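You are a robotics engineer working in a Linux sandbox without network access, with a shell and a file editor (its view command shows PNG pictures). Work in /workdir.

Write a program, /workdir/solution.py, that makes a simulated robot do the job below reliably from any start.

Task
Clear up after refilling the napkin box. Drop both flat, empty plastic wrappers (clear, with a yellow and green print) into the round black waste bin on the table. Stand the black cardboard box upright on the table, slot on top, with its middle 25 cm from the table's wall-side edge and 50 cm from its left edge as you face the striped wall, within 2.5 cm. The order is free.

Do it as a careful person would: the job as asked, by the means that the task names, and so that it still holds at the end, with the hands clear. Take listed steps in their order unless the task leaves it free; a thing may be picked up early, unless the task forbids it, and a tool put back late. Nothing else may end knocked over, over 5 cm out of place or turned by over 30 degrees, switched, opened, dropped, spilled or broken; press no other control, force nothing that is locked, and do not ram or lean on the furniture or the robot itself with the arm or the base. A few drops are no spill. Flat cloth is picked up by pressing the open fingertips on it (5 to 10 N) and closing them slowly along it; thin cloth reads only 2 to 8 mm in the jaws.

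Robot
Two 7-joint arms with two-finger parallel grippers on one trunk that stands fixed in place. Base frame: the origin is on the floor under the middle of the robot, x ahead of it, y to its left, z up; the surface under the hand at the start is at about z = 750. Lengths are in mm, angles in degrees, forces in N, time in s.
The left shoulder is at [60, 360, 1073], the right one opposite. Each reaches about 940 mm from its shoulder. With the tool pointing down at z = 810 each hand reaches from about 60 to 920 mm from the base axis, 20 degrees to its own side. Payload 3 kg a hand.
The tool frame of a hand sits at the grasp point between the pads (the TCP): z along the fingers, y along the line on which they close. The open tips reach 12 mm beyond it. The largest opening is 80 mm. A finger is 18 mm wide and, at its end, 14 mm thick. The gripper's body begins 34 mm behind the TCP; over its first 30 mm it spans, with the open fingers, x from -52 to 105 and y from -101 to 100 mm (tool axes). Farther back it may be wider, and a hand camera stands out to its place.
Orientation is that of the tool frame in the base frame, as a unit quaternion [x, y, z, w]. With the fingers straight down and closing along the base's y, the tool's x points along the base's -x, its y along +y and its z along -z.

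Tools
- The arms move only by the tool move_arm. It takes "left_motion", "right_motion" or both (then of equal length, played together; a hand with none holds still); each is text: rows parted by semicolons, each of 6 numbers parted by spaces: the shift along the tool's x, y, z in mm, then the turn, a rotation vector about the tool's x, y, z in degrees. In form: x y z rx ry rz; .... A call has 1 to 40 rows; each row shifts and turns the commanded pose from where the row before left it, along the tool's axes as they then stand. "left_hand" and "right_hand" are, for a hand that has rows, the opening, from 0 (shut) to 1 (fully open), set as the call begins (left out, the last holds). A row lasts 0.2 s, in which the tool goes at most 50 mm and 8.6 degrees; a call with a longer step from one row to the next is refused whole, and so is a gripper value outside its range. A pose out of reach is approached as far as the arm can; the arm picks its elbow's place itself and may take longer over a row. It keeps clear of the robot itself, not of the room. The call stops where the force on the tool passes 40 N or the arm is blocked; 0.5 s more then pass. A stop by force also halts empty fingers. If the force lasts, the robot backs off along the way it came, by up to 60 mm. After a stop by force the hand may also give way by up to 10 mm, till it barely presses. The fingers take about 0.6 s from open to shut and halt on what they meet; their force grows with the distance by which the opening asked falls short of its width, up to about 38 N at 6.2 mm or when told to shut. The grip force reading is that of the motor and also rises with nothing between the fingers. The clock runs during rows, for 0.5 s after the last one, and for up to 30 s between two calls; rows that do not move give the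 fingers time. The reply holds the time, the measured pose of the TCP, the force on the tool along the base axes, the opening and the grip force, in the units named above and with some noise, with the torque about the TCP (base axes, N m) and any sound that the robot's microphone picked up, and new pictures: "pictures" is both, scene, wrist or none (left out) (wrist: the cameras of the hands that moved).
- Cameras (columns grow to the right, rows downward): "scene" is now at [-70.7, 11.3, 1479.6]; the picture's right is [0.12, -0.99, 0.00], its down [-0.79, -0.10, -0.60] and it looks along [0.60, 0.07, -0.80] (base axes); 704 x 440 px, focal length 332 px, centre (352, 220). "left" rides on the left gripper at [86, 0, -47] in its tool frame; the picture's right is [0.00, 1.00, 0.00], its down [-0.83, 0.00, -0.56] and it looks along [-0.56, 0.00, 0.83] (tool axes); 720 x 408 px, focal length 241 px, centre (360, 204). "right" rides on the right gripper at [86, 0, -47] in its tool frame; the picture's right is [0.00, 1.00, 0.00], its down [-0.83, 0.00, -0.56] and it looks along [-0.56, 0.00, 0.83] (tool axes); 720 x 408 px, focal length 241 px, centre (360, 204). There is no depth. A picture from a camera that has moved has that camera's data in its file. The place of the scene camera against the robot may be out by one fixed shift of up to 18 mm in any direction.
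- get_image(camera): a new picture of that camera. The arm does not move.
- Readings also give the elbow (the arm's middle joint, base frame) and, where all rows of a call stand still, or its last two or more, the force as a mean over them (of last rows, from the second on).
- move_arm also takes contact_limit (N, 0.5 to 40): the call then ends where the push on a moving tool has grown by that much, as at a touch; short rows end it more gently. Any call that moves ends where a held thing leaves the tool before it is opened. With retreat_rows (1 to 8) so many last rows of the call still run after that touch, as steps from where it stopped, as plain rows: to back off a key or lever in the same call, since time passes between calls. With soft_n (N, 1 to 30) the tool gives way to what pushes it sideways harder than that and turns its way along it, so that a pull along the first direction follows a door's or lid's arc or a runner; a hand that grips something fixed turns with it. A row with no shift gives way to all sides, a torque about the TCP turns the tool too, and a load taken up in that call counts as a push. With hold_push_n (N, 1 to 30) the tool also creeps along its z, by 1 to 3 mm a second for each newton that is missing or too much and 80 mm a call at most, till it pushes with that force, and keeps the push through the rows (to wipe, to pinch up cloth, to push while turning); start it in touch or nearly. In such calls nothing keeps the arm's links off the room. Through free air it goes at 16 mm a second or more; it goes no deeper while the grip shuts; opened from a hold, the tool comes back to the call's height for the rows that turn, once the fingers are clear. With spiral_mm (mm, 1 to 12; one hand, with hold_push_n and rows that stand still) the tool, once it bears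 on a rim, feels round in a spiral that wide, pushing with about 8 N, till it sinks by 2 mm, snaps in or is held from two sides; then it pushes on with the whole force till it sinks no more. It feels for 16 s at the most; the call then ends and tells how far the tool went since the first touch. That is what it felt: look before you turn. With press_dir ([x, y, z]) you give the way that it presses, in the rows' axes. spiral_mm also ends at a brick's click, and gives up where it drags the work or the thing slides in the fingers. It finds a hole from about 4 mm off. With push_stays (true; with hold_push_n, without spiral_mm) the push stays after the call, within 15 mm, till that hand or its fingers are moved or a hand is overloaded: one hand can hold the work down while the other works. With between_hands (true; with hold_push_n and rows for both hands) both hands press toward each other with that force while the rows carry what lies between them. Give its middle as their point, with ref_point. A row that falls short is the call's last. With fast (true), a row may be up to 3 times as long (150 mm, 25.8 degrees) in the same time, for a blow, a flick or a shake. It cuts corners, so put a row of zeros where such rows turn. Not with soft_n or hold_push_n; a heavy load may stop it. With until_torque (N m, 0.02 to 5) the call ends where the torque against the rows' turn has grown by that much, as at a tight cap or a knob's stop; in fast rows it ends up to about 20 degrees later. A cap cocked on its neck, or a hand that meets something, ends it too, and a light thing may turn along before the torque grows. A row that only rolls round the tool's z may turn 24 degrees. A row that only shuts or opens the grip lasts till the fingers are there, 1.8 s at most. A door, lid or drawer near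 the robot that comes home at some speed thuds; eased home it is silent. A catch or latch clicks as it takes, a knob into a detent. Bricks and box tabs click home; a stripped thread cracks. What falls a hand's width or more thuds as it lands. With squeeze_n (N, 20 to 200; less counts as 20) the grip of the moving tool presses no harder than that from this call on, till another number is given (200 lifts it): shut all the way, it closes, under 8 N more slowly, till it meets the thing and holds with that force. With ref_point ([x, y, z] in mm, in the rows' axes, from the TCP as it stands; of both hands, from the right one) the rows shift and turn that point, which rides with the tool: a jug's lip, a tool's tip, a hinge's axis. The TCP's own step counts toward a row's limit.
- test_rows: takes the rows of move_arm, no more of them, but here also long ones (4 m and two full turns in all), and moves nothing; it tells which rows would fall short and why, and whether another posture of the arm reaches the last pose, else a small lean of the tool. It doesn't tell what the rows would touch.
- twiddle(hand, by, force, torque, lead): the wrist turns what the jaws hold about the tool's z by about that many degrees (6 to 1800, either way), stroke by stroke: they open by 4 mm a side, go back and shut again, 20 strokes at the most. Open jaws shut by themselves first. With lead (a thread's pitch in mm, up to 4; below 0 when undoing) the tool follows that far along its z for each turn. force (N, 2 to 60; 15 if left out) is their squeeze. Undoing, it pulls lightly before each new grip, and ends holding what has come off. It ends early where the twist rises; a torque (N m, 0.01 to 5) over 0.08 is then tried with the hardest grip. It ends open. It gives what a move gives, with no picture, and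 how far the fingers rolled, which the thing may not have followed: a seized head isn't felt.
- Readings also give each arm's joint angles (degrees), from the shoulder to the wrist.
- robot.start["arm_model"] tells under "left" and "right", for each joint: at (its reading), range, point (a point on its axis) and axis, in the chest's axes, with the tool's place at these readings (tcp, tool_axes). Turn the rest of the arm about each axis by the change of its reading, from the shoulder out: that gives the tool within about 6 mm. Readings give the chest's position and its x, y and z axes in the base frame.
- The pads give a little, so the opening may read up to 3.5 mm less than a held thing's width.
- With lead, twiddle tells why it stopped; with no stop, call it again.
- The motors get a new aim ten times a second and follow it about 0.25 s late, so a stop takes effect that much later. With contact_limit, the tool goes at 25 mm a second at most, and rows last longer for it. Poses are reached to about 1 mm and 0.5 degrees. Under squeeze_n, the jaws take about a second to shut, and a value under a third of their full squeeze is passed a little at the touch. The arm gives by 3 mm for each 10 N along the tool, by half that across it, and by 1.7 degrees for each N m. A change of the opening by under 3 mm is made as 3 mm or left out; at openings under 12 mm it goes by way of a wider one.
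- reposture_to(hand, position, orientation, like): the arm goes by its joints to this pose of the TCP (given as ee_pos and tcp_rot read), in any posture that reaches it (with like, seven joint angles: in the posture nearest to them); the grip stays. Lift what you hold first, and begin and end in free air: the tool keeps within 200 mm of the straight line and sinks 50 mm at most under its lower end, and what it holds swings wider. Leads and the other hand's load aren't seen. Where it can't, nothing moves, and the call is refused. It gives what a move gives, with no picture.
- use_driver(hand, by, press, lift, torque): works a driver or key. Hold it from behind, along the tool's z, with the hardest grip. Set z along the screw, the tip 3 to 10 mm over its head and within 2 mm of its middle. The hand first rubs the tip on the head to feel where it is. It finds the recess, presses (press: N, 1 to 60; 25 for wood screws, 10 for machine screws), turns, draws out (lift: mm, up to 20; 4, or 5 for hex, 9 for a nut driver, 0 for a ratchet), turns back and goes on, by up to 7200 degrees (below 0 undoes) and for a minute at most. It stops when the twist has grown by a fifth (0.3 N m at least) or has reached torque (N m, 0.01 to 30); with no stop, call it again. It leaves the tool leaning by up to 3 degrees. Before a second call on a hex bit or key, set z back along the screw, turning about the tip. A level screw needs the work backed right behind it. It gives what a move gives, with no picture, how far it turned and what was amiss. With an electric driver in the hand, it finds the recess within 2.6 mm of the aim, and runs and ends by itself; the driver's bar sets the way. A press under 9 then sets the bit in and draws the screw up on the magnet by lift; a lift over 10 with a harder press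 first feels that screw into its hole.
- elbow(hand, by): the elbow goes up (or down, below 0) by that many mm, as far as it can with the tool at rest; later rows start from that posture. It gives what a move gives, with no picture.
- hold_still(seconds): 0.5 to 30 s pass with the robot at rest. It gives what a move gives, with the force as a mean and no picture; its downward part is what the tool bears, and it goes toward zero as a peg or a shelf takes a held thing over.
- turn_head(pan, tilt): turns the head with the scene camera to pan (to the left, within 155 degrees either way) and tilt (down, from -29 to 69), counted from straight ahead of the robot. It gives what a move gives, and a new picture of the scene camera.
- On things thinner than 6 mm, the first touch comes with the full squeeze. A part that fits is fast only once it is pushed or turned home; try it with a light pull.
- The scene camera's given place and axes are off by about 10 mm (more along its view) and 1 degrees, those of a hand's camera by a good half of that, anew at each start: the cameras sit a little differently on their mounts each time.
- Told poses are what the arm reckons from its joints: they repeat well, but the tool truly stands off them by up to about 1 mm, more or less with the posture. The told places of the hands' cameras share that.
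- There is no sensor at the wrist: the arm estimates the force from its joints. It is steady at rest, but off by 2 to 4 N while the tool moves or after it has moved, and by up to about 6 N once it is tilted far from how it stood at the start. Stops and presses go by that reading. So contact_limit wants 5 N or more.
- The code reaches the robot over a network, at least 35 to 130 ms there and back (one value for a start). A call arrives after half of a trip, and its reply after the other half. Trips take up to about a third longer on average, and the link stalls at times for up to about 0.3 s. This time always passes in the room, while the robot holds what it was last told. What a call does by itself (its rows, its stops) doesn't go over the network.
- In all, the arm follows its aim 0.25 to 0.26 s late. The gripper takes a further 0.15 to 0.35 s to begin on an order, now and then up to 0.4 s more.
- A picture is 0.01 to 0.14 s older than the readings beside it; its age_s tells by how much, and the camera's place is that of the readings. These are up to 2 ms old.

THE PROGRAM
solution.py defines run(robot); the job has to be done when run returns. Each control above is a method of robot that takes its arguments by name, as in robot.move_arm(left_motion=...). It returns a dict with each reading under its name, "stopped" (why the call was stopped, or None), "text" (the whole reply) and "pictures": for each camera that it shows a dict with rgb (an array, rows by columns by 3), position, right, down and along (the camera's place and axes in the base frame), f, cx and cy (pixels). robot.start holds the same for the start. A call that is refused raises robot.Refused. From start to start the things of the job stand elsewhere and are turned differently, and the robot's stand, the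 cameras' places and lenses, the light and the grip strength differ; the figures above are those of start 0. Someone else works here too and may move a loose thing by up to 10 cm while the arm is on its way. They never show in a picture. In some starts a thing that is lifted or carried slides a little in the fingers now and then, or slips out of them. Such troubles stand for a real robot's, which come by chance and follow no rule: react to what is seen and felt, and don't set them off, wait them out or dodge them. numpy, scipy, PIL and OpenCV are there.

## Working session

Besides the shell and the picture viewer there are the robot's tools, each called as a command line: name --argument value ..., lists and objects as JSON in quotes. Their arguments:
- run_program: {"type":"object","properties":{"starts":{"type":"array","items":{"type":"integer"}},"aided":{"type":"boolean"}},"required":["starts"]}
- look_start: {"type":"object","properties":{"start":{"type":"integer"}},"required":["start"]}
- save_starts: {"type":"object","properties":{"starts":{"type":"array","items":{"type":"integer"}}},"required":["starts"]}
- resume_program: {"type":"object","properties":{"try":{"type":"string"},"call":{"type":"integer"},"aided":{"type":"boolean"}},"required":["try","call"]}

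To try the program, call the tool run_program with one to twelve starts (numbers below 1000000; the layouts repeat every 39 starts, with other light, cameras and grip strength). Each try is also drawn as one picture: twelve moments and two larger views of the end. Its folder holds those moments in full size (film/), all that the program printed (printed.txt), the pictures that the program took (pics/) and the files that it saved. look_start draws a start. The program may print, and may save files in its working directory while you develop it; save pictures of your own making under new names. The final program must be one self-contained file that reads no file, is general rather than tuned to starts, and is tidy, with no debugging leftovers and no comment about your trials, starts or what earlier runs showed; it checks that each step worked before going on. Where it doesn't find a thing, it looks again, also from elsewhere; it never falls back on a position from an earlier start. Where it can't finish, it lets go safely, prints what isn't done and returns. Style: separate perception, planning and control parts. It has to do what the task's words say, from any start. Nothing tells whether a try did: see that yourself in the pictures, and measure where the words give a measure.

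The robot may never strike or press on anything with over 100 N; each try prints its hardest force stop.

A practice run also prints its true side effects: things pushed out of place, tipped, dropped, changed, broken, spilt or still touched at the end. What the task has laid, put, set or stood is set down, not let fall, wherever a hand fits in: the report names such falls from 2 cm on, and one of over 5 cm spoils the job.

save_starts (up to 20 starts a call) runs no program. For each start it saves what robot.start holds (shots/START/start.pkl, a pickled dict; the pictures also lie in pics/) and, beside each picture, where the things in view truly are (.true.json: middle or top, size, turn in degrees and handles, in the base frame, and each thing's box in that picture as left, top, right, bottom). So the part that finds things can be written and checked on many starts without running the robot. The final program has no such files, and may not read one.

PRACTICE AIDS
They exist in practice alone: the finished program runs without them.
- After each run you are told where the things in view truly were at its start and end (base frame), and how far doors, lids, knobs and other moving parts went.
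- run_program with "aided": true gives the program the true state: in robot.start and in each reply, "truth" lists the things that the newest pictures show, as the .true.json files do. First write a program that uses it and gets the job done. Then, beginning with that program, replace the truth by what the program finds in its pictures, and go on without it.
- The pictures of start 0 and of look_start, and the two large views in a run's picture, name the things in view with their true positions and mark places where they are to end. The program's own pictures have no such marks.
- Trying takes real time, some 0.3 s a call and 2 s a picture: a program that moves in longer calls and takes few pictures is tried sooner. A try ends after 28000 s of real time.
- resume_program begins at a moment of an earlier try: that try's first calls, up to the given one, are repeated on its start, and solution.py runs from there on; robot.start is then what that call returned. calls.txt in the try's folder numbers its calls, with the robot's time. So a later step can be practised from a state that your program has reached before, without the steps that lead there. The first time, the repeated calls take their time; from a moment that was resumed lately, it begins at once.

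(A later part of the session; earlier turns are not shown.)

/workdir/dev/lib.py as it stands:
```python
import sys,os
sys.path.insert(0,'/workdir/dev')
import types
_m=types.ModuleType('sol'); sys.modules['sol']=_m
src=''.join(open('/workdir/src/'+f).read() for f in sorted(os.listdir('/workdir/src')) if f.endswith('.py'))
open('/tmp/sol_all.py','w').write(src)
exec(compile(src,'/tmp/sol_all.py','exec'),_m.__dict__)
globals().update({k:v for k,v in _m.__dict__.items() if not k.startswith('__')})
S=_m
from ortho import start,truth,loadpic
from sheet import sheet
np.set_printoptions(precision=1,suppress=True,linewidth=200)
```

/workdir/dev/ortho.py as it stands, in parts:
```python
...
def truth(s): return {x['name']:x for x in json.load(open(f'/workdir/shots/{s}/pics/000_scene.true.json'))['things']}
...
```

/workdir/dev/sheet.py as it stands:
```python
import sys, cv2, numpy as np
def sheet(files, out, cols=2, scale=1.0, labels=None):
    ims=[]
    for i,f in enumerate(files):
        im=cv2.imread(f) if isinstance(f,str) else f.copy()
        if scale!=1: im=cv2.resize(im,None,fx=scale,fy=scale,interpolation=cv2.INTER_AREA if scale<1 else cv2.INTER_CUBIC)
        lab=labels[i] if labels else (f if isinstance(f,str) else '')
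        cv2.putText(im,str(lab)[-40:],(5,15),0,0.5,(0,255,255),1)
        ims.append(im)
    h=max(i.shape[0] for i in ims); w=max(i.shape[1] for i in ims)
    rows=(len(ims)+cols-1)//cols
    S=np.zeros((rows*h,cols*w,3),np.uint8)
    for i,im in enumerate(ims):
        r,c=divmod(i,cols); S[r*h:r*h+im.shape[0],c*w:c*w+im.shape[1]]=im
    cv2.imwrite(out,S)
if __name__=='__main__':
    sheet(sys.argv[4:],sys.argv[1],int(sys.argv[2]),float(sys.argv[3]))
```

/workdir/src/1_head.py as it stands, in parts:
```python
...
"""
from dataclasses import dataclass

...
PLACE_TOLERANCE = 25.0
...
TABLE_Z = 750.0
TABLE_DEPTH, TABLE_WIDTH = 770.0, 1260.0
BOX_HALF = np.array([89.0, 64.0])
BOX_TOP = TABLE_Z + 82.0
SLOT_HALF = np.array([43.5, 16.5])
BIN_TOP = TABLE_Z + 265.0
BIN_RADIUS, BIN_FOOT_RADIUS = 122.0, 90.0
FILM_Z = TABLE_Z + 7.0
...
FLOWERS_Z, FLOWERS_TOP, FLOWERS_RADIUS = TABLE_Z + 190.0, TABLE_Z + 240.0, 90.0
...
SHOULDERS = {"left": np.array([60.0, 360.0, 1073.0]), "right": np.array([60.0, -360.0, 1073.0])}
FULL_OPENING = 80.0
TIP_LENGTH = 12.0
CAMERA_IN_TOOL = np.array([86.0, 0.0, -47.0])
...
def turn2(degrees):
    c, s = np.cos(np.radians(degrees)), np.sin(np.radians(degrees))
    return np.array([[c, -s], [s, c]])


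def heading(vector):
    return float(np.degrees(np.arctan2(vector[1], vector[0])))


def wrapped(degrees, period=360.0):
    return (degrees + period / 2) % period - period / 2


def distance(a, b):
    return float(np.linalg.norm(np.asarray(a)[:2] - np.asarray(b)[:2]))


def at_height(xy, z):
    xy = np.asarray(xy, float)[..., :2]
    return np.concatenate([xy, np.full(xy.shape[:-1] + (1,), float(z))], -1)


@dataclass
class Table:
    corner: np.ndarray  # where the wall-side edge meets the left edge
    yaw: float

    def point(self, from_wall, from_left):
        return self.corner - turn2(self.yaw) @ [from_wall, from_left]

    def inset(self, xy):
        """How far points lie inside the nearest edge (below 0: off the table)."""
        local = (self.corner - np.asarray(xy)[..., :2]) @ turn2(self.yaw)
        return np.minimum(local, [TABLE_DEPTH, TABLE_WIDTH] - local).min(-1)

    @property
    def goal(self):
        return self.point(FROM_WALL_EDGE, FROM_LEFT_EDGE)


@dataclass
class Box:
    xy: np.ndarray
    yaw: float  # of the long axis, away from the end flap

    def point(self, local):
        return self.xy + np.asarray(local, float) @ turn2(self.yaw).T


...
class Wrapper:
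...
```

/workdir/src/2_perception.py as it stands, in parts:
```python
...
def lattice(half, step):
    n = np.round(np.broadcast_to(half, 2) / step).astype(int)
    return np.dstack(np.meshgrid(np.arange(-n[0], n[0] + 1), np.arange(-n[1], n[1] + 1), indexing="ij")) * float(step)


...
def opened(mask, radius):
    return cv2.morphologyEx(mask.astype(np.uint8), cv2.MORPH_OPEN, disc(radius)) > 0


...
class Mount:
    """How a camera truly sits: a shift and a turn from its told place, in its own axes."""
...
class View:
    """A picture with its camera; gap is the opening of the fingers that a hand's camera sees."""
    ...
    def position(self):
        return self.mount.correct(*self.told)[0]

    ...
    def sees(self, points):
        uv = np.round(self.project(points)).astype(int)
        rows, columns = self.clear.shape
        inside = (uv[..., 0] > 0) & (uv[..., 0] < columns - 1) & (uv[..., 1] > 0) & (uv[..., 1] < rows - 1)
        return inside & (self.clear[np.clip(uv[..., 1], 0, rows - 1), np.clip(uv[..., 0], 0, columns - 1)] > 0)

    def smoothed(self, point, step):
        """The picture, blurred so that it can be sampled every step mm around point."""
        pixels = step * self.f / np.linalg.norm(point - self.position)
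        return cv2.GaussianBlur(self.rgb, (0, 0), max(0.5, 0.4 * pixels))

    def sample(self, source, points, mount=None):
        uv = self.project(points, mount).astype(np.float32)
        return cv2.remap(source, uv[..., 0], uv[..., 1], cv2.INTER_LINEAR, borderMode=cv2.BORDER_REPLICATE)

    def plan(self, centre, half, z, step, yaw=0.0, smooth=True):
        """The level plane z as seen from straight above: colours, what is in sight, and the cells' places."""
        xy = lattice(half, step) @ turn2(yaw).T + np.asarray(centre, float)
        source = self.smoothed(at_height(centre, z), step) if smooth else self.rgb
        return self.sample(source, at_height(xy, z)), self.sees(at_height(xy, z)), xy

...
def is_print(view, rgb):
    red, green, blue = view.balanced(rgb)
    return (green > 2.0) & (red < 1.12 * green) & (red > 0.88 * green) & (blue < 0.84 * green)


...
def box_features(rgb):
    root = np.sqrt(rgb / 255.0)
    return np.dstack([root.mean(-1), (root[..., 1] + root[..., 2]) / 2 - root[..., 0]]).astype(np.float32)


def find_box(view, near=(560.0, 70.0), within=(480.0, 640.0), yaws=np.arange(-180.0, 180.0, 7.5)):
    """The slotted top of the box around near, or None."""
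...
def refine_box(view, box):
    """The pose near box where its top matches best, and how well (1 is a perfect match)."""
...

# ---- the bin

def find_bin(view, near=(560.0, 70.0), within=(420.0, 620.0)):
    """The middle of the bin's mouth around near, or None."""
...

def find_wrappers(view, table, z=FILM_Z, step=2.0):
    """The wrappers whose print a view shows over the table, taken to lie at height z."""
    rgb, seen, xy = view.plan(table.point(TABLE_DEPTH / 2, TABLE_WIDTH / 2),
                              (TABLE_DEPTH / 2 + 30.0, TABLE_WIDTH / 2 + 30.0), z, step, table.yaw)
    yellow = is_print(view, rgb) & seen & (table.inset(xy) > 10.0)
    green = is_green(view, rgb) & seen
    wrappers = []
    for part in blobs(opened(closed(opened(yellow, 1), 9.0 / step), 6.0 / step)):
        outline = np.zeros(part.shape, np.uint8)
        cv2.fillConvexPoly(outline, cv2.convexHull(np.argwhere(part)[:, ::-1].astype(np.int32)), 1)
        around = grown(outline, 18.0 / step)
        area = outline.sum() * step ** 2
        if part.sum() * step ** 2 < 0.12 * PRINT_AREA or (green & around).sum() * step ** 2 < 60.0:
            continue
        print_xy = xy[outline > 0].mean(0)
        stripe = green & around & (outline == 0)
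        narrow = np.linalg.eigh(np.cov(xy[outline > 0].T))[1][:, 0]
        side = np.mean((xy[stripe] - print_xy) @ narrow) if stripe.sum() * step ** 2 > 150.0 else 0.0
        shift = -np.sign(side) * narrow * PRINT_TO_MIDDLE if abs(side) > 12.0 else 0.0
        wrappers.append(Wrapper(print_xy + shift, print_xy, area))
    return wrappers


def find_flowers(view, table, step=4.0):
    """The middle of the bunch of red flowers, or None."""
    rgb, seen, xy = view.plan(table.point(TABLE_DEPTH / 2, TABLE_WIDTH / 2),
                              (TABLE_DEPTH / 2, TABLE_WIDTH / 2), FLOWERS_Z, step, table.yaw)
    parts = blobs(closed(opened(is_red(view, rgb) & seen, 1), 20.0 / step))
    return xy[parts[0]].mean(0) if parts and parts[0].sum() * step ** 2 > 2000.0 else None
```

View /workdir/view/a.png

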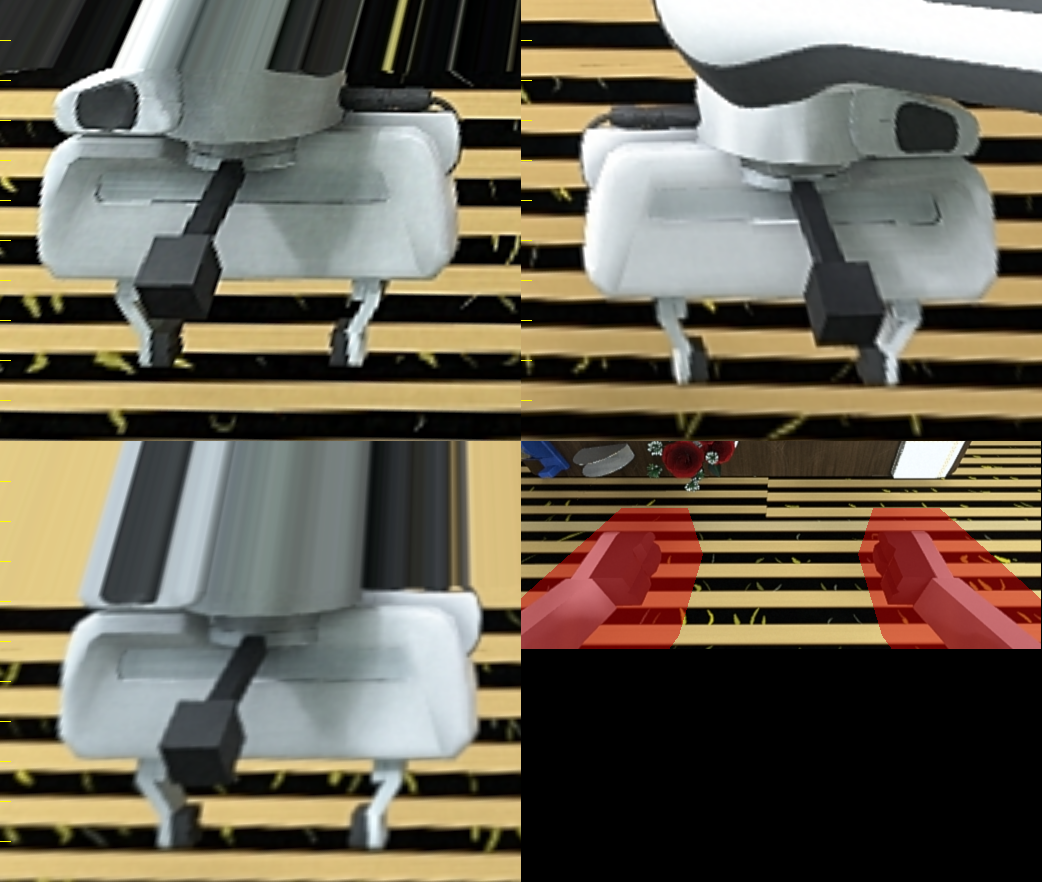

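```bash
cd /workdir; python3 - <<'E'
p='src/1_head.py'; s=open(p).read()
s=s.replace('''@dataclass
class Table:''','''@dataclass
class Pose:
    """A place of the TCP. At yaw 0 the jaws close along y; a lean tips the fingers toward the yaw."""
    position: np.ndarray
    rotation: Rotation

    @staticmethod
    def down(position, yaw=0.0, lean=0.0):
        return Pose(np.array(position, float), Rotation.from_euler("ZY", [yaw, 180.0 - lean], degrees=True))

    def at(self, xy=None, z=None):
        return Pose(at_height(self.position if xy is None else xy, self.position[2] if z is None else z), self.rotation)

    def raised(self, by):
        return self.at(z=self.position[2] + by)

    def points(self, local):
        return self.position + self.rotation.apply(local)


@dataclass
class Table:''')
s+='''

@dataclass
class Layout:
    """What was last seen."""
    table: Table = None
    box: Box = None
    bin: np.ndarray = None
    flowers: np.ndarray = None
    wrappers: tuple = ()


class Trouble(Exception):
    """A step did not work out."""
'''
open(p,'w').write(s)

p='src/2_perception.py'; s=open(p).read()
s=s.replace('''# ---- the bin
''','''def fit_mount(views, box):
    """The mount of a hand's camera under which its views of the resting box's top agree best."""
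    spread = np.array([5.0, 5.0, 5.0, 0.6, 0.6, 0.6])
    error = np.zeros(6)
    for step in (8.0, 4.0, 2.5):
        local = lattice(BOX_HALF - 2.0, step)
        points = at_height(box.point(local), BOX_TOP)
        weights = np.array([view.sees(points) & (np.abs(local) > SLOT_HALF - 2.0).any(-1) for view in views], float)
        sources = [box_features(view.smoothed(at_height(box.xy, BOX_TOP), 1.5 * step))[..., 0].copy() for view in views]

        def misfit(trial):
            looks = np.array([view.sample(source, points, Mount(trial)) for view, source in zip(views, sources)])
            looks = looks - ndimage.gaussian_filter(looks, (0, 20.0 / step, 20.0 / step))
            looks /= np.sqrt((weights * looks ** 2).sum((1, 2)) / weights.sum((1, 2)))[:, None, None]
            mean = (weights * looks).sum(0) / np.maximum(weights.sum(0), 1.0)
            return np.r_[(weights * (looks - mean)).ravel() * step / 4.0, trial / spread]

        for _ in range(5):
            now = misfit(error)
            slopes = np.column_stack([(misfit(error + nudge) - now) / nudge.sum() for nudge in np.diag(0.1 * spread)])
            error = error - np.linalg.lstsq(slopes, now, rcond=None)[0]
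    return error


# ---- the bin
''')
s=s.replace('''def find_wrappers(view, table, z=FILM_Z, step=2.0):
    """The wrappers whose print a view shows over the table, taken to lie at height z."""
    rgb, seen, xy = view.plan(table.point(TABLE_DEPTH / 2, TABLE_WIDTH / 2),
                              (TABLE_DEPTH / 2 + 30.0, TABLE_WIDTH / 2 + 30.0), z, step, table.yaw)
''','''def through_mouth(view, points, bin_xy, margin=0.0):
    """Whether the lines of sight to points pass through the bin's mouth."""
    eye = view.position
    share = (BIN_TOP - eye[2]) / (points[..., 2:] - eye[2])
    return np.linalg.norm(eye[:2] + share * (points[..., :2] - eye[:2]) - bin_xy, axis=-1) < BIN_RADIUS + margin


def find_wrappers(view, table, bin_xy=None, step=2.0):
    """The wrappers whose print a view shows on the table."""
    rgb, seen, xy = view.plan(table.point(TABLE_DEPTH / 2, TABLE_WIDTH / 2),
                              (TABLE_DEPTH / 2 + 30.0, TABLE_WIDTH / 2 + 30.0), FILM_Z, step, table.yaw)
    if bin_xy is not None:
        seen &= ~through_mouth(view, at_height(xy, FILM_Z), bin_xy, 30.0)
''')
s=s.replace('''def find_flowers(''','''def print_in_bin(views, bin_xy, step=3.0):
    """The height at which two views from above agree on print in or on the bin, or None if they show none."""
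    best = (0.15, None)
    for z in np.arange(TABLE_Z, BIN_TOP + 61.0, 15.0):
        masks = []
        for view in views:
            rgb, seen, xy = view.plan(bin_xy, BIN_RADIUS + 40.0, z, step)
            inside = np.linalg.norm(xy - bin_xy, axis=-1) < (BIN_RADIUS + 40.0 if z > BIN_TOP - 30.0 else BIN_RADIUS)
            masks.append(opened(is_print(view, rgb) & seen & inside, 1))
        both, either = np.all(masks, 0).sum(), np.any(masks, 0).sum()
        if both * step ** 2 > 400.0 and both / either > best[0]:
            best = (both / either, z)
    return best[1]


def print_in_hand(view):
    """Whether print fills much of a hand's picture, as it does from right under the camera."""
    return is_print(view, view.rgb).mean() > 0.02


def find_flowers(''')
open(p,'w').write(s)
E
cat > src/3_planning.py <<'E'


# ======================================================================================
# Planning
# ======================================================================================

TRAVEL_Z = BIN_TOP + 110.0  # the hand and a hanging wrapper pass over everything
GRIP_DEPTH = 4.0            # of the TCP under the box's top: the pad bears on the slot's rim
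GRIP_WIDTH = BOX_HALF[1] - SLOT_HALF[1]
GRIP_OPENING = GRIP_WIDTH + 18.0
CARRY_LIFT = 14.0
HOVER = 60.0


def block(xs, ys, zs):
    return np.array(list(product(xs, ys, zs)), float)


HAND_BODY = np.vstack([
    block((-52, 0, 35), (-101, -50, 0, 50, 100), (-34, -85, -135)),  # the gripper
    block((70, 105), (-20, 20), (-30, -80)),                         # its camera
    block((-55, 0, 55), (-55, 0, 55), (-190, -270))])                # the wrist
FINGERS = block((-10, 10), (-56, 56), (TIP_LENGTH, -15))


def bearing(hand, xy):
    return heading(np.asarray(xy)[:2] - SHOULDERS[hand][:2])


def strain(hand, pose):
    """By how much the wrist lies too near to its shoulder or too far from it for an easy posture."""
    axis = pose.rotation.apply([0.0, 0.0, 1.0])
    back = SHOULDERS[hand] - pose.points([0.0, 0.0, -207.0])
    offset = back - axis * (back @ axis)
    span = np.linalg.norm(back - 88.0 * offset / np.linalg.norm(offset))
    return max(290.0 - span, span - 685.0, 0.0)


def clearance(points, layout, box_counts=True):
    """The least distance from points to the bin, the flowers and the box."""
    xy, z = points[:, :2], points[:, 2]
    gaps = [np.full(len(z), 200.0)]
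    if layout.bin is not None:
        radius = np.interp(z, [TABLE_Z, BIN_TOP - 60.0, BIN_TOP - 40.0], [BIN_FOOT_RADIUS, BIN_RADIUS - 6.0, BIN_RADIUS + 18.0])
        gaps.append(np.maximum(np.linalg.norm(xy - layout.bin, axis=1) - radius, z - BIN_TOP))
    if layout.flowers is not None:
        gaps.append(np.maximum(np.linalg.norm(xy - layout.flowers, axis=1) - FLOWERS_RADIUS, z - FLOWERS_TOP))
    if layout.box is not None and box_counts:
        gaps.append(np.maximum((np.abs((xy - layout.box.xy) @ turn2(layout.box.yaw)) - BOX_HALF).max(1), z - BOX_TOP))
    return float(np.min(gaps))


def column(pose, top=TRAVEL_Z):
    """The points that the hand passes on its way straight down to pose."""
    points = pose.points(np.vstack([HAND_BODY, FINGERS]))
    return np.vstack([points + [0.0, 0.0, up] for up in np.arange(0.0, max(top - pose.position[2], 1.0), 40.0)])


def viewpoint(hand, target, height, yaw, leans=range(-35, 16, 5), off_axis=22.0):
    """A pose in easy reach from which the hand's camera, that high over target, has it clear of the fingers."""
    def pose_for(lean):
        eye = at_height(target[:2] - turn2(yaw) @ [height * np.tan(np.radians(lean + off_axis)), 0.0], target[2] + height)
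        return Pose.down(eye - Pose.down(np.zeros(3), yaw, lean).points(CAMERA_IN_TOOL), yaw, lean)

    return pose_for(min(leans, key=lambda lean: strain(hand, pose_for(lean)) + 0.2 * abs(lean + off_axis - 5.0)))


def watch_pose(bin_xy):
    """Where the right hand has the bin in view and leaves room for the left one."""
    place = np.array([np.clip(bin_xy[0], 400.0, 600.0), bin_xy[1] - 330.0, BIN_TOP + 290.0])
    return Pose.down(place, heading(bin_xy - place[:2]), 5.0)


def length(route):
    return float(np.linalg.norm(np.diff(route, axis=0), axis=1).sum())


def along(route, spacing=25.0):
    return np.vstack([np.linspace(a, b, 2 + int(distance(a, b) / spacing)) for a, b in zip(route, route[1:])])


def in_the_way(wrapper, box, goal):
    return np.linalg.norm(along([box.xy, goal]) - wrapper.xy, axis=1).min() < 150.0


@dataclass
class BoxGrip:
    """One finger in the slot and one on a long wall."""
    side: int      # of the wall, across the box
    shift: float   # along the slot
    lean: float

    def pose(self, box):
        xy = box.point([self.shift, self.side * (BOX_HALF[1] - GRIP_WIDTH / 2)])
        yaw = bearing("left", xy) + wrapped(box.yaw - bearing("left", xy), 180.0)
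        return Pose.down(at_height(xy, BOX_TOP - GRIP_DEPTH), yaw, self.lean)


def plan_box_move(layout):
    """The grip and the route of the box's middle, to the goal or as far toward it as one grip serves."""
    box, goal = layout.box, layout.table.goal
    outline = at_height(box.point(block((-1, 0, 1), (-1, 0, 1), (0,))[:, :2] * BOX_HALF), BOX_TOP + CARRY_LIFT)
    plans = []
    for grip in (BoxGrip(*choice) for choice in product((1, -1), (0.0, -15.0, 15.0), (0.0, -5.0, -10.0, -15.0, 5.0))):
        start = grip.pose(box)
        for share in (1.0, 0.5):
            move = at_height(share * (goal - box.xy), 0.0)
            end = Pose(start.position + move, start.rotation)
            room = min(clearance(column(pose), layout, box_counts=False) for pose in (start, end))
            cost = (max(0.0, strain("left", start) - 25.0) + strain("left", end) + 4.0 * max(0.0, 40.0 - room)
                    + 0.5 * abs(grip.shift) + abs(grip.lean) + 150.0 * (share < 1.0))
            plans.append((cost, room, grip, box.xy + move[:2]))
    _, room, grip, end = min(plans, key=lambda plan: plan[0])
    if room < 0.0:
        raise Trouble("there is no room for the hand at the box")
    load = np.vstack([outline, grip.pose(box).raised(CARRY_LIFT).points(HAND_BODY)])

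    def cost(route):
        stops = along(route)
        room = np.array([clearance(load + at_height(stop - box.xy, 0.0), layout, box_counts=False) for stop in stops])
        films = [np.linalg.norm(stops - wrapper.xy, axis=1).min() for wrapper in layout.wrappers]
        return length(route) + 3.0 * np.maximum(0.0, 60.0 - room).sum() + 3.0 * max(0.0, 175.0 - min(films, default=175.0))

    middle, across = (box.xy + end) / 2, turn2(heading(end - box.xy)) @ [0.0, 1.0]
    bends = [middle + across * out for out in (-120.0, -60.0, 60.0, 120.0)] + [[box.xy[0], end[1]], [end[0], box.xy[1]]]
    routes = [[box.xy, end]] + [[box.xy, np.array(bend), end] for bend in bends]
    return grip, min(routes, key=cost)


def plan_pinch(wrapper, layout, attempt=0):
    """The pose of the left hand with its fingertips on the wrapper."""
    plans = []
    for offset, turn, lean in product(lattice(45.0, 15.0).reshape(-1, 2), (0, -30, 30, -60, 60, -90), (0, -6, -12, -20, -30, 10)):
        xy = wrapper.xy + offset
        pose = Pose.down(at_height(xy, TABLE_Z + TIP_LENGTH), bearing("left", xy) + turn, lean)
        cost = np.linalg.norm(offset) + abs(lean) + 0.2 * abs(turn + 30.0 * (attempt % 3)) + 1.5 * strain("left", pose)
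        plans.append((cost, pose))
    best = (np.inf, None)
    for cost, pose in sorted(plans, key=lambda plan: plan[0]):
        if cost >= min(best[0], 250.0):
            break
        room = min(clearance(column(pose), layout), layout.table.inset(pose.points(FINGERS)).min())
        if room > 5.0:
            best = min(best, (cost + 3.0 * max(0.0, 35.0 - room), pose), key=lambda plan: plan[0])
    if best[1] is None:
        raise Trouble("there is no room for the hand at a wrapper")
    return best[1]


def plan_release(bin_xy, held):
    """The lowest pose over the bin that has the point held (tool frame) over the middle of its mouth."""
    def pose_for(lean):
        pose = Pose.down(np.zeros(3), bearing("left", bin_xy), lean)
        return pose.at(bin_xy - pose.points(held)[:2], BIN_TOP + 20.0 - pose.points(HAND_BODY)[:, 2].min())

    return pose_for(min(range(-20, 61, 5), key=lambda lean: abs(lean) + 2.0 * strain("left", pose_for(lean))))


def over(pose, hand="left"):
    """A pose at travel height over pose, drawn in toward the shoulder as far as its reach asks."""
    high = pose.at(z=max(TRAVEL_Z, pose.position[2]))
    inward = turn2(bearing(hand, pose.position)) @ [-10.0, 0.0]
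    return min((high.at(high.position[:2] + k * inward) for k in range(12)), key=lambda p: strain(hand, p) > 15.0)
E
sed -i 's/^from dataclasses import dataclass/from dataclasses import dataclass\nfrom itertools import product/' src/1_head.py
cat > src/4_control.py <<'E'


# ======================================================================================
# Control
# ======================================================================================

class Body:
    """The robot's controls, in terms of poses in the base frame."""
    MAX_ROWS, MAX_STRIDE, MAX_TURN = 40, 48.0, 8.2

    def __init__(self, robot):
        self.robot = robot
        self.reading = robot.start
        self.mounts = {camera: Mount() for camera in ("scene", "left", "right")}

    def pose(self, hand):
        return Pose(np.array(self.reading[f"{hand}_ee_pos"], float), Rotation.from_quat(self.reading[f"{hand}_tcp_rot"]))

    def gap(self, hand):
        return float(self.reading[f"{hand}_finger_gap"])

    def view(self, camera, reading=None):
        """A camera's picture out of a reading, or a new one."""
        picture = (reading or self.robot.get_image(camera=camera))["pictures"][camera]
        return View(picture, self.mounts[camera], None if camera == "scene" else self.gap(camera))

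    def turn_head(self, pan, tilt):
        return self.view("scene", self.robot.turn_head(pan=pan, tilt=tilt))

    def _rows(self, hand, poses, stride):
        here, rows = self.pose(hand), []
        for pose in poses:
            shift, turn = pose.position - here.position, (here.rotation.inv() * pose.rotation).as_rotvec(degrees=True)
            count = max(1, int(np.ceil(max(np.linalg.norm(shift) / stride, np.linalg.norm(turn) / self.MAX_TURN))))
            for k in range(count):
                axes = here.rotation * Rotation.from_rotvec(turn * k / count, degrees=True)
                rows.append(np.r_[axes.inv().apply(shift), turn] / count)
            here = pose
        return rows

    def _play(self, hand, rows, opening=None, **options):
        """Runs rows; tells why they were stopped, or None."""
        if opening is not None:
            options[f"{hand}_hand"] = float(np.clip(opening / FULL_OPENING, 0.0, 1.0))
        for first in range(0, len(rows), self.MAX_ROWS):
            text = "; ".join(" ".join(f"{value:.3f}" for value in row) for row in rows[first:first + self.MAX_ROWS])
            self.reading = self.robot.move_arm(**{f"{hand}_motion": text}, **options)
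            if self.reading["stopped"]:
                break
        return self.reading["stopped"]

    def move(self, hand, *poses, stride=MAX_STRIDE, **options):
        return self._play(hand, self._rows(hand, poses, stride), **options)

    def grip(self, hand, opening, rows=3, **options):
        return self._play(hand, [np.zeros(6)] * rows, opening, **options)

    def reach(self, hand, *poses, within=15.0, **options):
        """Moves through free air and makes sure that the hand arrives."""
        stopped = self.move(hand, *poses, **options)
        if not stopped and np.linalg.norm(self.pose(hand).position - poses[-1].position) > within:
            stopped = self.move(hand, poses[-1], **options)
        if stopped or np.linalg.norm(self.pose(hand).position - poses[-1].position) > within:
            raise Trouble(f"the {hand} hand did not get to its place ({stopped or 'out of reach'})")

    def travel(self, hand, pose, **options):
        """Goes to pose over the top of everything on the table."""
        here = self.pose(hand)
        way = [here.at(z=TRAVEL_Z)] if here.position[2] < TRAVEL_Z - 40.0 else []
        way += [pose.at(z=TRAVEL_Z)] if pose.position[2] < TRAVEL_Z - 40.0 else []
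        self.reach(hand, *way, pose, **options)

    def feel(self, hand, pose, force=5.0, stride=4.0, **options):
        """Goes slowly toward pose; tells whether a touch ended the move."""
        return bool(self.move(hand, pose, stride=stride, contact_limit=force, **options))
E
cat > src/5_job.py <<'E'


# ======================================================================================
# The job
# ======================================================================================

class Job:
    WRAPPERS = 2
    ROUNDS = 12
    AIM = 10.0  # the box is set again while it is farther than this from its place
    HEAD_POSES = ((5.0, 50.0), (25.0, 55.0), (-20.0, 50.0), (0.0, 65.0))
    SURVEY_POSES = (Pose.down((500.0, 30.0, 1270.0), -10.0, -22.0), Pose.down((600.0, 400.0, 1230.0), 0.0, -22.0))
    SEARCH_POSES = (Pose.down((720.0, 330.0, 1150.0), 0.0, -10.0), Pose.down((400.0, 500.0, 1230.0), 0.0, -30.0),
                    Pose.down((400.0, 100.0, 1230.0), -30.0, -30.0), Pose.down((640.0, 0.0, 1200.0), -30.0, -5.0))

    def __init__(self, robot):
        self.body = Body(robot)
        self.layout = Layout()
        self.table_views = []
        self.calibrated = False
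        self.watch_offset = np.zeros(2)
        self.dropped = 0
        self.missed_pinches = 0
        self.box_moves = 0

    # ---- looking

    def first_look(self):
        """Finds the bin with the head's camera and takes the right hand aside."""
        view = self.body.view("scene", self.body.robot.start)
        bin_xy = find_bin(view)
        for pan, tilt in self.HEAD_POSES:
            if bin_xy is None:
                bin_xy = find_bin(self.body.turn_head(pan, tilt))
        if bin_xy is None:
            raise Trouble("the waste bin was not found")
        self.layout.bin = bin_xy
        self.body.travel("right", watch_pose(bin_xy), opening=FULL_OPENING)

    def look_from(self, pose):
        self.body.travel("left", pose, opening=FULL_OPENING, within=40.0)
        return self.body.view("left")

    def survey(self):
        """Renews the layout from the left hand's views, with further ones while something is missing."""
        views = [self.look_from(pose) for pose in self.SURVEY_POSES]
        watch = self.body.view("right")
        for pose in self.SEARCH_POSES + (None,):
            self.read_layout(views, watch)
            layout = self.layout
            missing = [name for name in ("table", "box") if getattr(layout, name) is None]
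            if pose is None or not missing and len(layout.wrappers) + self.dropped >= self.WRAPPERS:
                break
            views.append(self.look_from(pose))
        if missing:
            raise Trouble(f"the {missing[0]} was not found")
        if not self.calibrated:
            self.calibrate(views)
            self.read_layout(views, watch)

    def read_layout(self, views, watch):
        layout = self.layout
        tables = [table for table in map(find_table, views[1:]) if table is not None]
        if tables:
            layout.table = tables[0]
        watched = first(find_bin(watch, layout.bin, 180.0), lambda: find_bin(watch))
        seen = find_bin(views[0], layout.bin if watched is None else watched, 180.0 if watched is None else 40.0)
        if seen is not None and watched is not None:
            self.watch_offset = seen - watched
        layout.bin = first(seen, lambda: watched, lambda: layout.bin)
        layout.box = self.box_in(views)
        if layout.table is None:
            return
        layout.flowers = first(*(lambda view=view: find_flowers(view, layout.table) for view in views), lambda: layout.flowers)
        found = [(distance(view.position, wrapper.xy) - wrapper.area / 20.0, wrapper)
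                 for view in views + [watch] for wrapper in find_wrappers(view, layout.table, layout.bin)]
        wrappers = []
        for _, wrapper in sorted(found, key=lambda item: item[0]):
            if all(distance(wrapper.print_xy, other.print_xy) > 80.0 for other in wrappers):
                wrappers.append(wrapper)
        layout.wrappers = tuple(wrappers)

    def box_in(self, views):
        """The box, from the view that is the most nearly over it."""
        known = self.layout.box
        if known is not None:
            for view in sorted(views, key=lambda view: distance(view.position, known.xy)):
                box = first(find_box(view, known.xy, 30.0, [known.yaw]), lambda: find_box(view, known.xy, 150.0))
                if box is not None:
                    return box
        return first(*(lambda view=view: find_box(view) for view in views))

    def calibrate(self, views):
        """Learns how the left camera sits from views of the box with the hand turned both ways."""
        mount = self.body.mounts["left"]
        for attempt in range(3):
            target = at_height(self.layout.box.xy, BOX_TOP)
            views = views + [self.look_from(viewpoint("left", target, 330.0, bearing("left", target) + turn))
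                             for turn in (55.0, -55.0)]
            self.layout.box = box = first(self.box_in(views[-1:]), lambda: self.layout.box)
            views = [view for view in views if find_box(view, box.xy, 24.0, [box.yaw]) is not None]
            if len(views) >= 3:
                mount.error = fit_mount(views, box)
                places = [refine_box(view, box)[0].xy for view in views]
                if np.ptp(places, axis=0).max() < 4.0 and (np.abs(mount.error) < [20, 20, 20, 2.5, 2.5, 2.5]).all():
                    break
            mount.error = np.zeros(6)
            views = [self.look_from(viewpoint("left", at_height(box.xy, BOX_TOP), 430.0, bearing("left", box.xy)))]
        self.calibrated = True

    def watch_bin(self):
        """Renews the bin's place from the right hand's camera."""
        seen = find_bin(self.body.view("right"), self.layout.bin - self.watch_offset, 150.0)
        if seen is not None:
            self.layout.bin = seen + self.watch_offset

    def height_in_bin(self):
        """Looks into the bin with the right hand: how high the topmost wrapper lies, or None."""
        target, views = at_height(self.layout.bin, BIN_TOP), []
        for side in (-45.0, 45.0):
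            self.body.travel("right", viewpoint("right", target + [0.0, side, 0.0], 260.0, 0.0), within=40.0)
            views.append(self.body.view("right"))
        self.body.travel("right", watch_pose(self.layout.bin))
        return print_in_bin(views, self.layout.bin)

    # ---- the box

    def box_error(self):
        return distance(self.layout.box.xy, self.layout.table.goal)

    def hover_over_box(self):
        """Brings the fingers over their places at the box, following it if it has been moved."""
        body, layout = self.body, self.layout
        grip, route = plan_box_move(layout)
        for _ in range(4):
            body.travel("left", grip.pose(layout.box).raised(HOVER), opening=GRIP_OPENING)
            expected = layout.box
            box = find_box(body.view("left"), expected.xy, 20.0, [expected.yaw])
            if box is not None and abs(wrapped(box.yaw - expected.yaw)) < 8.0:
                layout.box = box
                return grip, [box.xy] + route[1:]
            target = at_height(expected.xy, BOX_TOP)
            layout.box = self.box_in([self.look_from(viewpoint("left", target, 380.0, bearing("left", target)))])
            if layout.box is None:
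                raise Trouble("the box is no longer where it was")
            self.watch_bin()
            grip, route = plan_box_move(layout)
        raise Trouble("the box could not be approached")

    def move_box(self):
        body, layout = self.body, self.layout
        self.box_moves += 1
        grip, route = self.hover_over_box()
        pose = grip.pose(layout.box)
        body.reach("left", pose.raised(24.0), within=2.5)
        if body.feel("left", pose) and body.pose("left").position[2] > pose.position[2] + 3.0:
            raise Trouble("a finger did not go into the slot")
        body.grip("left", 0.0, rows=6, squeeze_n=24.0)
        try:
            if abs(body.gap("left") - GRIP_WIDTH) > 8.0:
                raise Trouble("the jaws did not close on the box")
            body.reach("left", pose.raised(CARRY_LIFT), stride=5.0)
            stops = [pose.raised(CARRY_LIFT).at(pose.position[:2] + xy - route[0]) for xy in route[1:]]
            body.reach("left", *stops, stride=20.0, within=2.0)
            if abs(body.gap("left") - GRIP_WIDTH) > 8.0:
                raise Trouble("the box slipped out of the jaws")
        finally:
            self.set_box_down(pose)

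    def set_box_down(self, gripped):
        body = self.body
        here = body.pose("left")
        self.layout.box = Box(self.layout.box.xy + (here.position - gripped.position)[:2], self.layout.box.yaw)
        if body.gap("left") > 10.0:
            body.feel("left", here.at(z=gripped.position[2] - 2.0), stride=2.0)
        else:
            body.move("left", here.raised(20.0), stride=10.0)
        body.grip("left", GRIP_OPENING, squeeze_n=200.0)
        body.move("left", body.pose("left").raised(40.0), stride=10.0)

    # ---- the wrappers

    def hover_over_wrapper(self, wrapper):
        """Brings the open fingers over the wrapper, following it if it has been moved."""
        body, layout = self.body, self.layout
        for _ in range(4):
            pose = plan_pinch(wrapper, layout, self.missed_pinches)
            body.travel("left", pose.raised(150.0), opening=FULL_OPENING)
            seen = find_wrappers(body.view("left"), layout.table, layout.bin)
            again = min(seen, key=lambda other: distance(other.xy, wrapper.xy), default=None)
            if again is None or distance(again.xy, wrapper.xy) > 160.0:
                raise Trouble("a wrapper is no longer where it was")
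            if distance(again.xy, wrapper.xy) < 20.0:
                return pose, again
            wrapper = again
        raise Trouble("a wrapper could not be approached")

    def pinch(self, pose):
        """Presses the fingertips on the film, draws up a fold in short steps and lifts it."""
        body = self.body
        body.reach("left", pose.raised(40.0), pose.raised(28.0), within=3.0)
        if not body.feel("left", pose.raised(-8.0), stride=3.0):
            raise Trouble("the fingers did not touch the table")
        push = 5.0 + min(self.missed_pinches, 3)
        for opening in np.arange(FULL_OPENING, -1.0, -10.0):
            if body.grip("left", opening, rows=3 if opening == FULL_OPENING else 1, hold_push_n=push):
                break
        caught = body.feel("left", body.pose("left").raised(20.0), force=10.0)
        if caught or not self.holds_film():
            self.missed_pinches += 1
            raise Trouble("the fingers did not get hold of a wrapper")

    def holds_film(self):
        return 0.7 < self.body.gap("left") < 12.0

    def carry(self, *poses, **options):
        self.body.reach("left", *poses, **options)
        if not self.holds_film():
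            raise Trouble("a wrapper slipped out of the jaws")

    def bin_wrapper(self, wrapper):
        body, layout = self.body, self.layout
        pose, wrapper = self.hover_over_wrapper(wrapper)
        self.pinch(pose)
        held = 0.8 * pose.rotation.inv().apply(at_height(wrapper.xy - pose.position[:2], 0.0))
        self.carry(body.pose("left").raised(80.0), stride=20.0)
        self.carry(pose.at(z=TRAVEL_Z), stride=36.0)
        self.watch_bin()
        for _ in range(3):
            aimed = layout.bin
            release = plan_release(aimed, held)
            self.carry(over(release), stride=36.0, within=40.0)
            self.watch_bin()
            if distance(layout.bin, aimed) < 15.0:
                break
        self.carry(release.raised(45.0), stride=20.0, within=5.0)
        body.feel("left", release)
        body.grip("left", FULL_OPENING, rows=6)
        body.reach("left", release.raised(45.0), over(release), stride=20.0, within=40.0)
        self.dropped += 1

    def push_into_bin(self):
        release = plan_release(self.layout.bin, np.zeros(3))
        self.body.travel("left", over(release), opening=0.0, within=40.0)
        self.body.reach("left", release.raised(70.0), stride=20.0)
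        self.body.feel("left", release)
        self.body.reach("left", release.raised(45.0), over(release), stride=20.0, within=40.0)

    # ---- the whole

    def next_step(self):
        """What to do next, or None when all is done."""
        layout = self.layout
        blocking = [wrapper for wrapper in layout.wrappers if in_the_way(wrapper, layout.box, layout.table.goal)]
        aim = self.AIM if self.box_moves < 3 else PLACE_TOLERANCE - 7.0
        if self.box_error() > aim and not blocking:
            return self.move_box
        if layout.wrappers:
            return lambda: self.bin_wrapper((blocking or layout.wrappers)[0])
        return None

    def do(self):
        self.first_look()
        checked = 0
        for _ in range(self.ROUNDS):
            try:
                self.survey()
                if self.dropped > checked:
                    height = self.height_in_bin()
                    if height is not None and height > BIN_TOP - 50.0:
                        self.push_into_bin()
                        continue
                    checked = self.dropped
                step = self.next_step()
                if step is None:
                    return
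                step()
            except Trouble as trouble:
                print("Trouble:", trouble)
                self.let_go()

    def let_go(self):
        self.body.grip("left", FULL_OPENING if self.body.gap("left") < 20.0 else None)


def first(*options):
    """The first of the options that is not None; those that are functions are called in turn."""
    for option in options:
        value = option() if callable(option) else option
        if value is not None:
            return value
    return None


def run(robot):
    Job(robot).do()
E
cat > dev/tail.py <<'E'


# ---------------- development hooks ----------------
import time as _time, pickle as _pickle
def _log(*a):
    with open('log.txt','a') as f: print(*a,file=f)
np.set_printoptions(precision=1,suppress=True,linewidth=250)
_truth={}
class _Spy:
    def __init__(s,r): s._r=r; s.start=r.start; s.Refused=r.Refused; s.n=0; s.note(r.start)
    def note(s,rep):
        for t in rep.get('truth') or []:
            old=_truth.get(t['name'])
            if old and 'centre' in t and 'napkin'!=t['name'][-6:] and np.linalg.norm(np.subtract(old['centre'],t['centre']))>3: _log('      TRUTH',t['name'],t['centre'],t.get('yaw',''),t.get('tilt',''),t.get('foot_top_z',t.get('top_z','')))
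            if not old or 'centre' not in t or np.linalg.norm(np.subtract(old['centre'],t['centre']))>3: _truth[t['name']]=t
    def __getattr__(s,name):
        f=getattr(s._r,name)
        def call(**kw):
            s.n+=1; rep=f(**kw)
            h='right' if 'right_motion' in kw else 'left'
            o={k:v for k,v in kw.items() if 'motion' not in k}
            if name=='move_arm':
                st=rep['stopped']
                _log(f"  {s.n} t{rep['t']} {h}",rep[h+'_ee_pos'],'F',rep[h+'_ft_force'],'gap',rep[h+'_finger_gap'],'q46',rep[h+'_joint angles'][3:6],o,(st or '')[:110],[l for l in rep['text'].split('\n') if 'sound' in l or 'heard' in l or 'short' in l or 'reach' in l] or '')
            else: _log(f"  {s.n} {name}",o)
            s.note(rep); return rep
        return call
def _wrap(cls,name,after=None):
    f=getattr(cls,name)
    def g(self,*a,**k):
        _log('>',name); t=_time.process_time()
        try: r=f(self,*a,**k)
        except Trouble as e: _log('!',name,e); raise
        _log('<',name,'cpu %.1f'%(_time.process_time()-t),after(self,r) if after else ''); return r
    setattr(cls,name,g)
def _lay(j,r):
    L=j.layout
    return f"goal {L.table and L.table.goal} yaw {L.table and round(L.table.yaw,2)} box {L.box and (L.box.xy,round(float(L.box.yaw),1))} bin {L.bin} off {j.watch_offset} fl {L.flowers} wr {[(w.xy,int(w.area)) for w in L.wrappers]}".replace('array','')
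_wrap(Job,'survey',_lay); _wrap(Job,'calibrate',lambda j,r:np.round(j.body.mounts['left'].error,2).tolist())
_wrap(Job,'hover_over_box',lambda j,r:(r,j.layout.box)); _wrap(Job,'move_box'); _wrap(Job,'pinch'); _wrap(Job,'bin_wrapper'); _wrap(Job,'push_into_bin')
_wrap(Job,'hover_over_wrapper',lambda j,r:r[1]); _wrap(Job,'watch_bin',lambda j,r:j.layout.bin); _wrap(Job,'height_in_bin',lambda j,r:r)
_run=run
def run(robot):
    _run(_Spy(robot))
E
cat > dev/build.sh <<'E'
#!/bin/bash
cd /workdir
if [ "$1" = final ]; then cat src/*.py > solution.py; else cat src/*.py dev/tail.py $1 > solution.py; fi
python3 -c "import ast;ast.parse(open('solution.py').read())"
E
chmod +x dev/build.sh; dev/build.sh
cat > dev/t2.py <<'E'
from lib import *
import time
for s in range(39):
    t=truth(s); tb=np.array(t['table']['top'][:2]); T=Table(tb+[270,630],0)
    v=View(start(s)['pictures']['scene'])
    L=Layout(T,Box(np.array(t['slotted cardboard box']['centre'][:2]),0.),np.array(t['waste bin']['centre'][:2]),find_flowers(v,T),
      tuple(Wrapper(np.array(t[k]['centre'][:2]),None,1) for k in sorted(t) if 'wrapper' in k))
    t0=time.time(); g,r=plan_box_move(L); t1=time.time()
    a=g.pose(L.box); room=clearance(column(a),L,False)
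    L.box=Box(T.goal,0.)
    ps=[plan_pinch(w,L) for w in L.wrappers]; t2=time.time()
    rel=plan_release(L.bin,np.zeros(3))
    lean=lambda p:round(180-p.rotation.as_euler('ZYX',degrees=True)[1]) 
    ln=lambda p:int(round(np.degrees(np.arccos(-p.rotation.apply([0,0,1])[2]))))
    print(s,g.side,g.shift,g.lean,'strain %.0f room %.0f'%(strain('left',a),room),np.array(r[1:-1]).ravel(),r[-1]-T.goal,'fl',L.flowers-tb,'|',[(tuple((p.position[:2]-w.xy).astype(int).tolist()),ln(p)) for p,w in zip(ps,L.wrappers)],'rel',ln(rel),int(rel.position[2]),'%.1f %.1f'%(t1-t0,t2-t1))
E
python3 dev/t2.py
```

```text
0 1 0.0 0.0 strain 9 room 91 [483.9 246.6] [0. 0.] fl [ 46.1 -75.5] | [((0, 0), 0), ((0, 0), 20)] rel 0 1005 0.0 0.2
1 1 0.0 0.0 strain 0 room 26 [591.6 231.4] [0. 0.] fl [-44.2 -46.3] | [((0, 0), 0), ((0, 0), 0)] rel 0 1005 0.0 0.2
2 1 15.0 0.0 strain 0 room 83 [519.8 220.4] [0. 0.] fl [-23.  -44.9] | [((0, 0), 0), ((0, 0), 20)] rel 0 1005 0.0 0.2
3 1 0.0 0.0 strain 0 room 42 [628.2 293.8] [0. 0.] fl [  7.4 -54.1] | [((0, 0), 0), ((0, 0), 12)] rel 0 1005 0.0 0.1
4 1 0.0 0.0 strain 13 room 171 [539.6 198.4] [0. 0.] fl [ 72.4 -53.4] | [((0, 0), 0), ((0, 0), 20)] rel 0 1005 0.0 0.2
5 1 0.0 0.0 strain 0 room 65 [482.1 122.3] [0. 0.] fl [106.4 -95.7] | [((0, 0), 0), ((0, 0), 20)] rel 5 1014 0.0 0.2
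6 1 15.0 0.0 strain 0 room 37 [427. 250.] [0. 0.] fl [-41.7 -44.7] | [((0, 0), 0), ((0, 0), 12)] rel 0 1005 0.0 0.2
7 1 15.0 -15.0 strain 0 room 66 [545.7 291.2] [0. 0.] fl [-38.1 -32.5] | [((0, 0), 0), ((0, 0), 20)] rel 0 1005 0.0 0.2
8 1 0.0 -15.0 strain 50 room 200 [] [0. 0.] fl [160.1 -48.1] | [((0, 0), 0), ((0, 0), 20)] rel 15 1033 0.0 0.3
9 1 0.0 0.0 strain 0 room 40 [624.7 184.3] [0. 0.] fl [150.  -60.2] | [((0, 0), 0), ((0, 0), 0)] rel 20 1042 0.0 0.2
10 1 0.0 0.0 strain 0 room 59 [420. 200.] [0. 0.] fl [-63.7 -59.5] | [((0, 0), 0), ((0, 0), 20)] rel 0 1005 0.0 0.2
11 1 0.0 0.0 strain 0 room 24 [501. 200.] [0. 0.] fl [ -9.7 -68.4] | [((0, 0), 0), ((0, 0), 20)] rel 0 1005 0.0 0.2
12 1 0.0 0.0 strain 0 room 141 [] [0. 0.] fl [ 102.3 -100.6] | [((0, 0), 0), ((0, 0), 0)] rel 5 1014 0.0 0.2
13 1 15.0 0.0 strain 0 room 94 [485.2 201.4] [0. 0.] fl [-79.3 -40.2] | [((0, 0), 0), ((0, 0), 20)] rel 0 1005 0.1 0.3
14 1 0.0 0.0 strain 0 room 136 [720. 282.] [0. 0.] fl [ 25.2 -59.6] | [((0, 0), 0), ((0, 0), 12)] rel 0 1005 0.0 0.2
15 1 15.0 -15.0 strain 39 room 95 [461.1 304.2] [0. 0.] fl [-57.  -66.8] | [((0, 0), 0), ((0, 0), 12)] rel 0 1005 0.1 0.5
16 1 0.0 0.0 strain 0 room 2 [377. 250.] [0. 0.] fl [  1.  -70.5] | [((0, 0), 0), ((0, 0), 12)] rel 0 1005 0.0 0.2
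17 1 15.0 -15.0 strain 21 room 156 [720. 232.] [0. 0.] fl [-38.7 -65.7] | [((0, 0), 0), ((0, 0), 20)] rel 0 1005 0.0 0.1
18 1 0.0 0.0 strain 0 room 200 [595.5 292.7] [0. 0.] fl [ 19.8 -57.8] | [((0, 0), 0), ((0, 0), 0)] rel 0 1005 0.0 0.1
19 1 0.0 0.0 strain 0 room 118 [720. 274.] [0. 0.] fl [ -7.2 -72. ] | [((0, 0), 0), ((0, 0), 12)] rel 0 1005 0.0 0.2
20 1 0.0 0.0 strain 19 room 200 [770. 275.] [0. 0.] fl [ 79.8 -62.2] | [((0, 0), 0), ((0, 0), 0)] rel 0 1005 0.1 0.6
21 1 0.0 -15.0 strain 16 room 175 [502.5 328.1] [0. 0.] fl [  0.  -66.3] | [((0, 0), 0), ((0, 0), 12)] rel 0 1005 0.0 0.3
22 1 15.0 -15.0 strain 36 room 150 [519.3 307. ] [0. 0.] fl [-72.5 -63.6] | [((0, 0), 0), ((0, 0), 12)] rel 0 1005 0.0 0.3
23 1 0.0 0.0 strain 0 room 129 [615.2 269.3] [0. 0.] fl [ 12.4 -61. ] | [((0, 0), 0), ((0, 0), 20)] rel 0 1005 0.0 0.2
24 1 0.0 0.0 strain 0 room 92 [530.4 280.6] [0. 0.] fl [-62.3 -50.9] | [((0, 0), 0), ((0, 0), 20)] rel 0 1005 0.0 0.2
25 1 -15.0 0.0 strain 0 room 76 [664.8 358.5] [0. 0.] fl [ 28.7 -38.2] | [((0, 0), 0), ((0, 0), 0)] rel 0 1005 0.1 0.3
26 1 0.0 0.0 strain 0 room 77 [622.6 194. ] [0. 0.] fl [ 32.2 -63.2] | [((0, 0), 0), ((0, 0), 20)] rel 0 1005 0.1 0.3/workdir/dev/t2.py:14: RuntimeWarning: invalid value encountered in arccos
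  ln=lambda p:int(round(np.degrees(np.arccos(-p.rotation.apply([0,0,1])[2]))))
Traceback (most recent call last):
  File "/workdir/dev/t2.py", line 15, in <module>
    print(s,g.side,g.shift,g.lean,'strain %.0f room %.0f'%(strain('left',a),room),np.array(r[1:-1]).ravel(),r[-1]-T.goal,'fl',L.flowers-tb,'|',[(tuple((p.position[:2]-w.xy).astype(int).tolist()),ln(p)) for p,w in zip(ps,L.wrappers)],'rel',ln(rel),int(rel.position[2]),'%.1f %.1f'%(t1-t0,t2-t1))
                                                                                                                                                                                                                                               ~~^^^^^
  File "/workdir/dev/t2.py", line 14, in <lambda>
    ln=lambda p:int(round(np.degrees(np.arccos(-p.rotation.apply([0,0,1])[2]))))
                    ~~~~~^^^^^^^^^^^^^^^^^^^^^^^^^^^^^^^^^^^^^^^^^^^^^^^^^^^^^^
ValueError: cannot convert float NaN to integer
```

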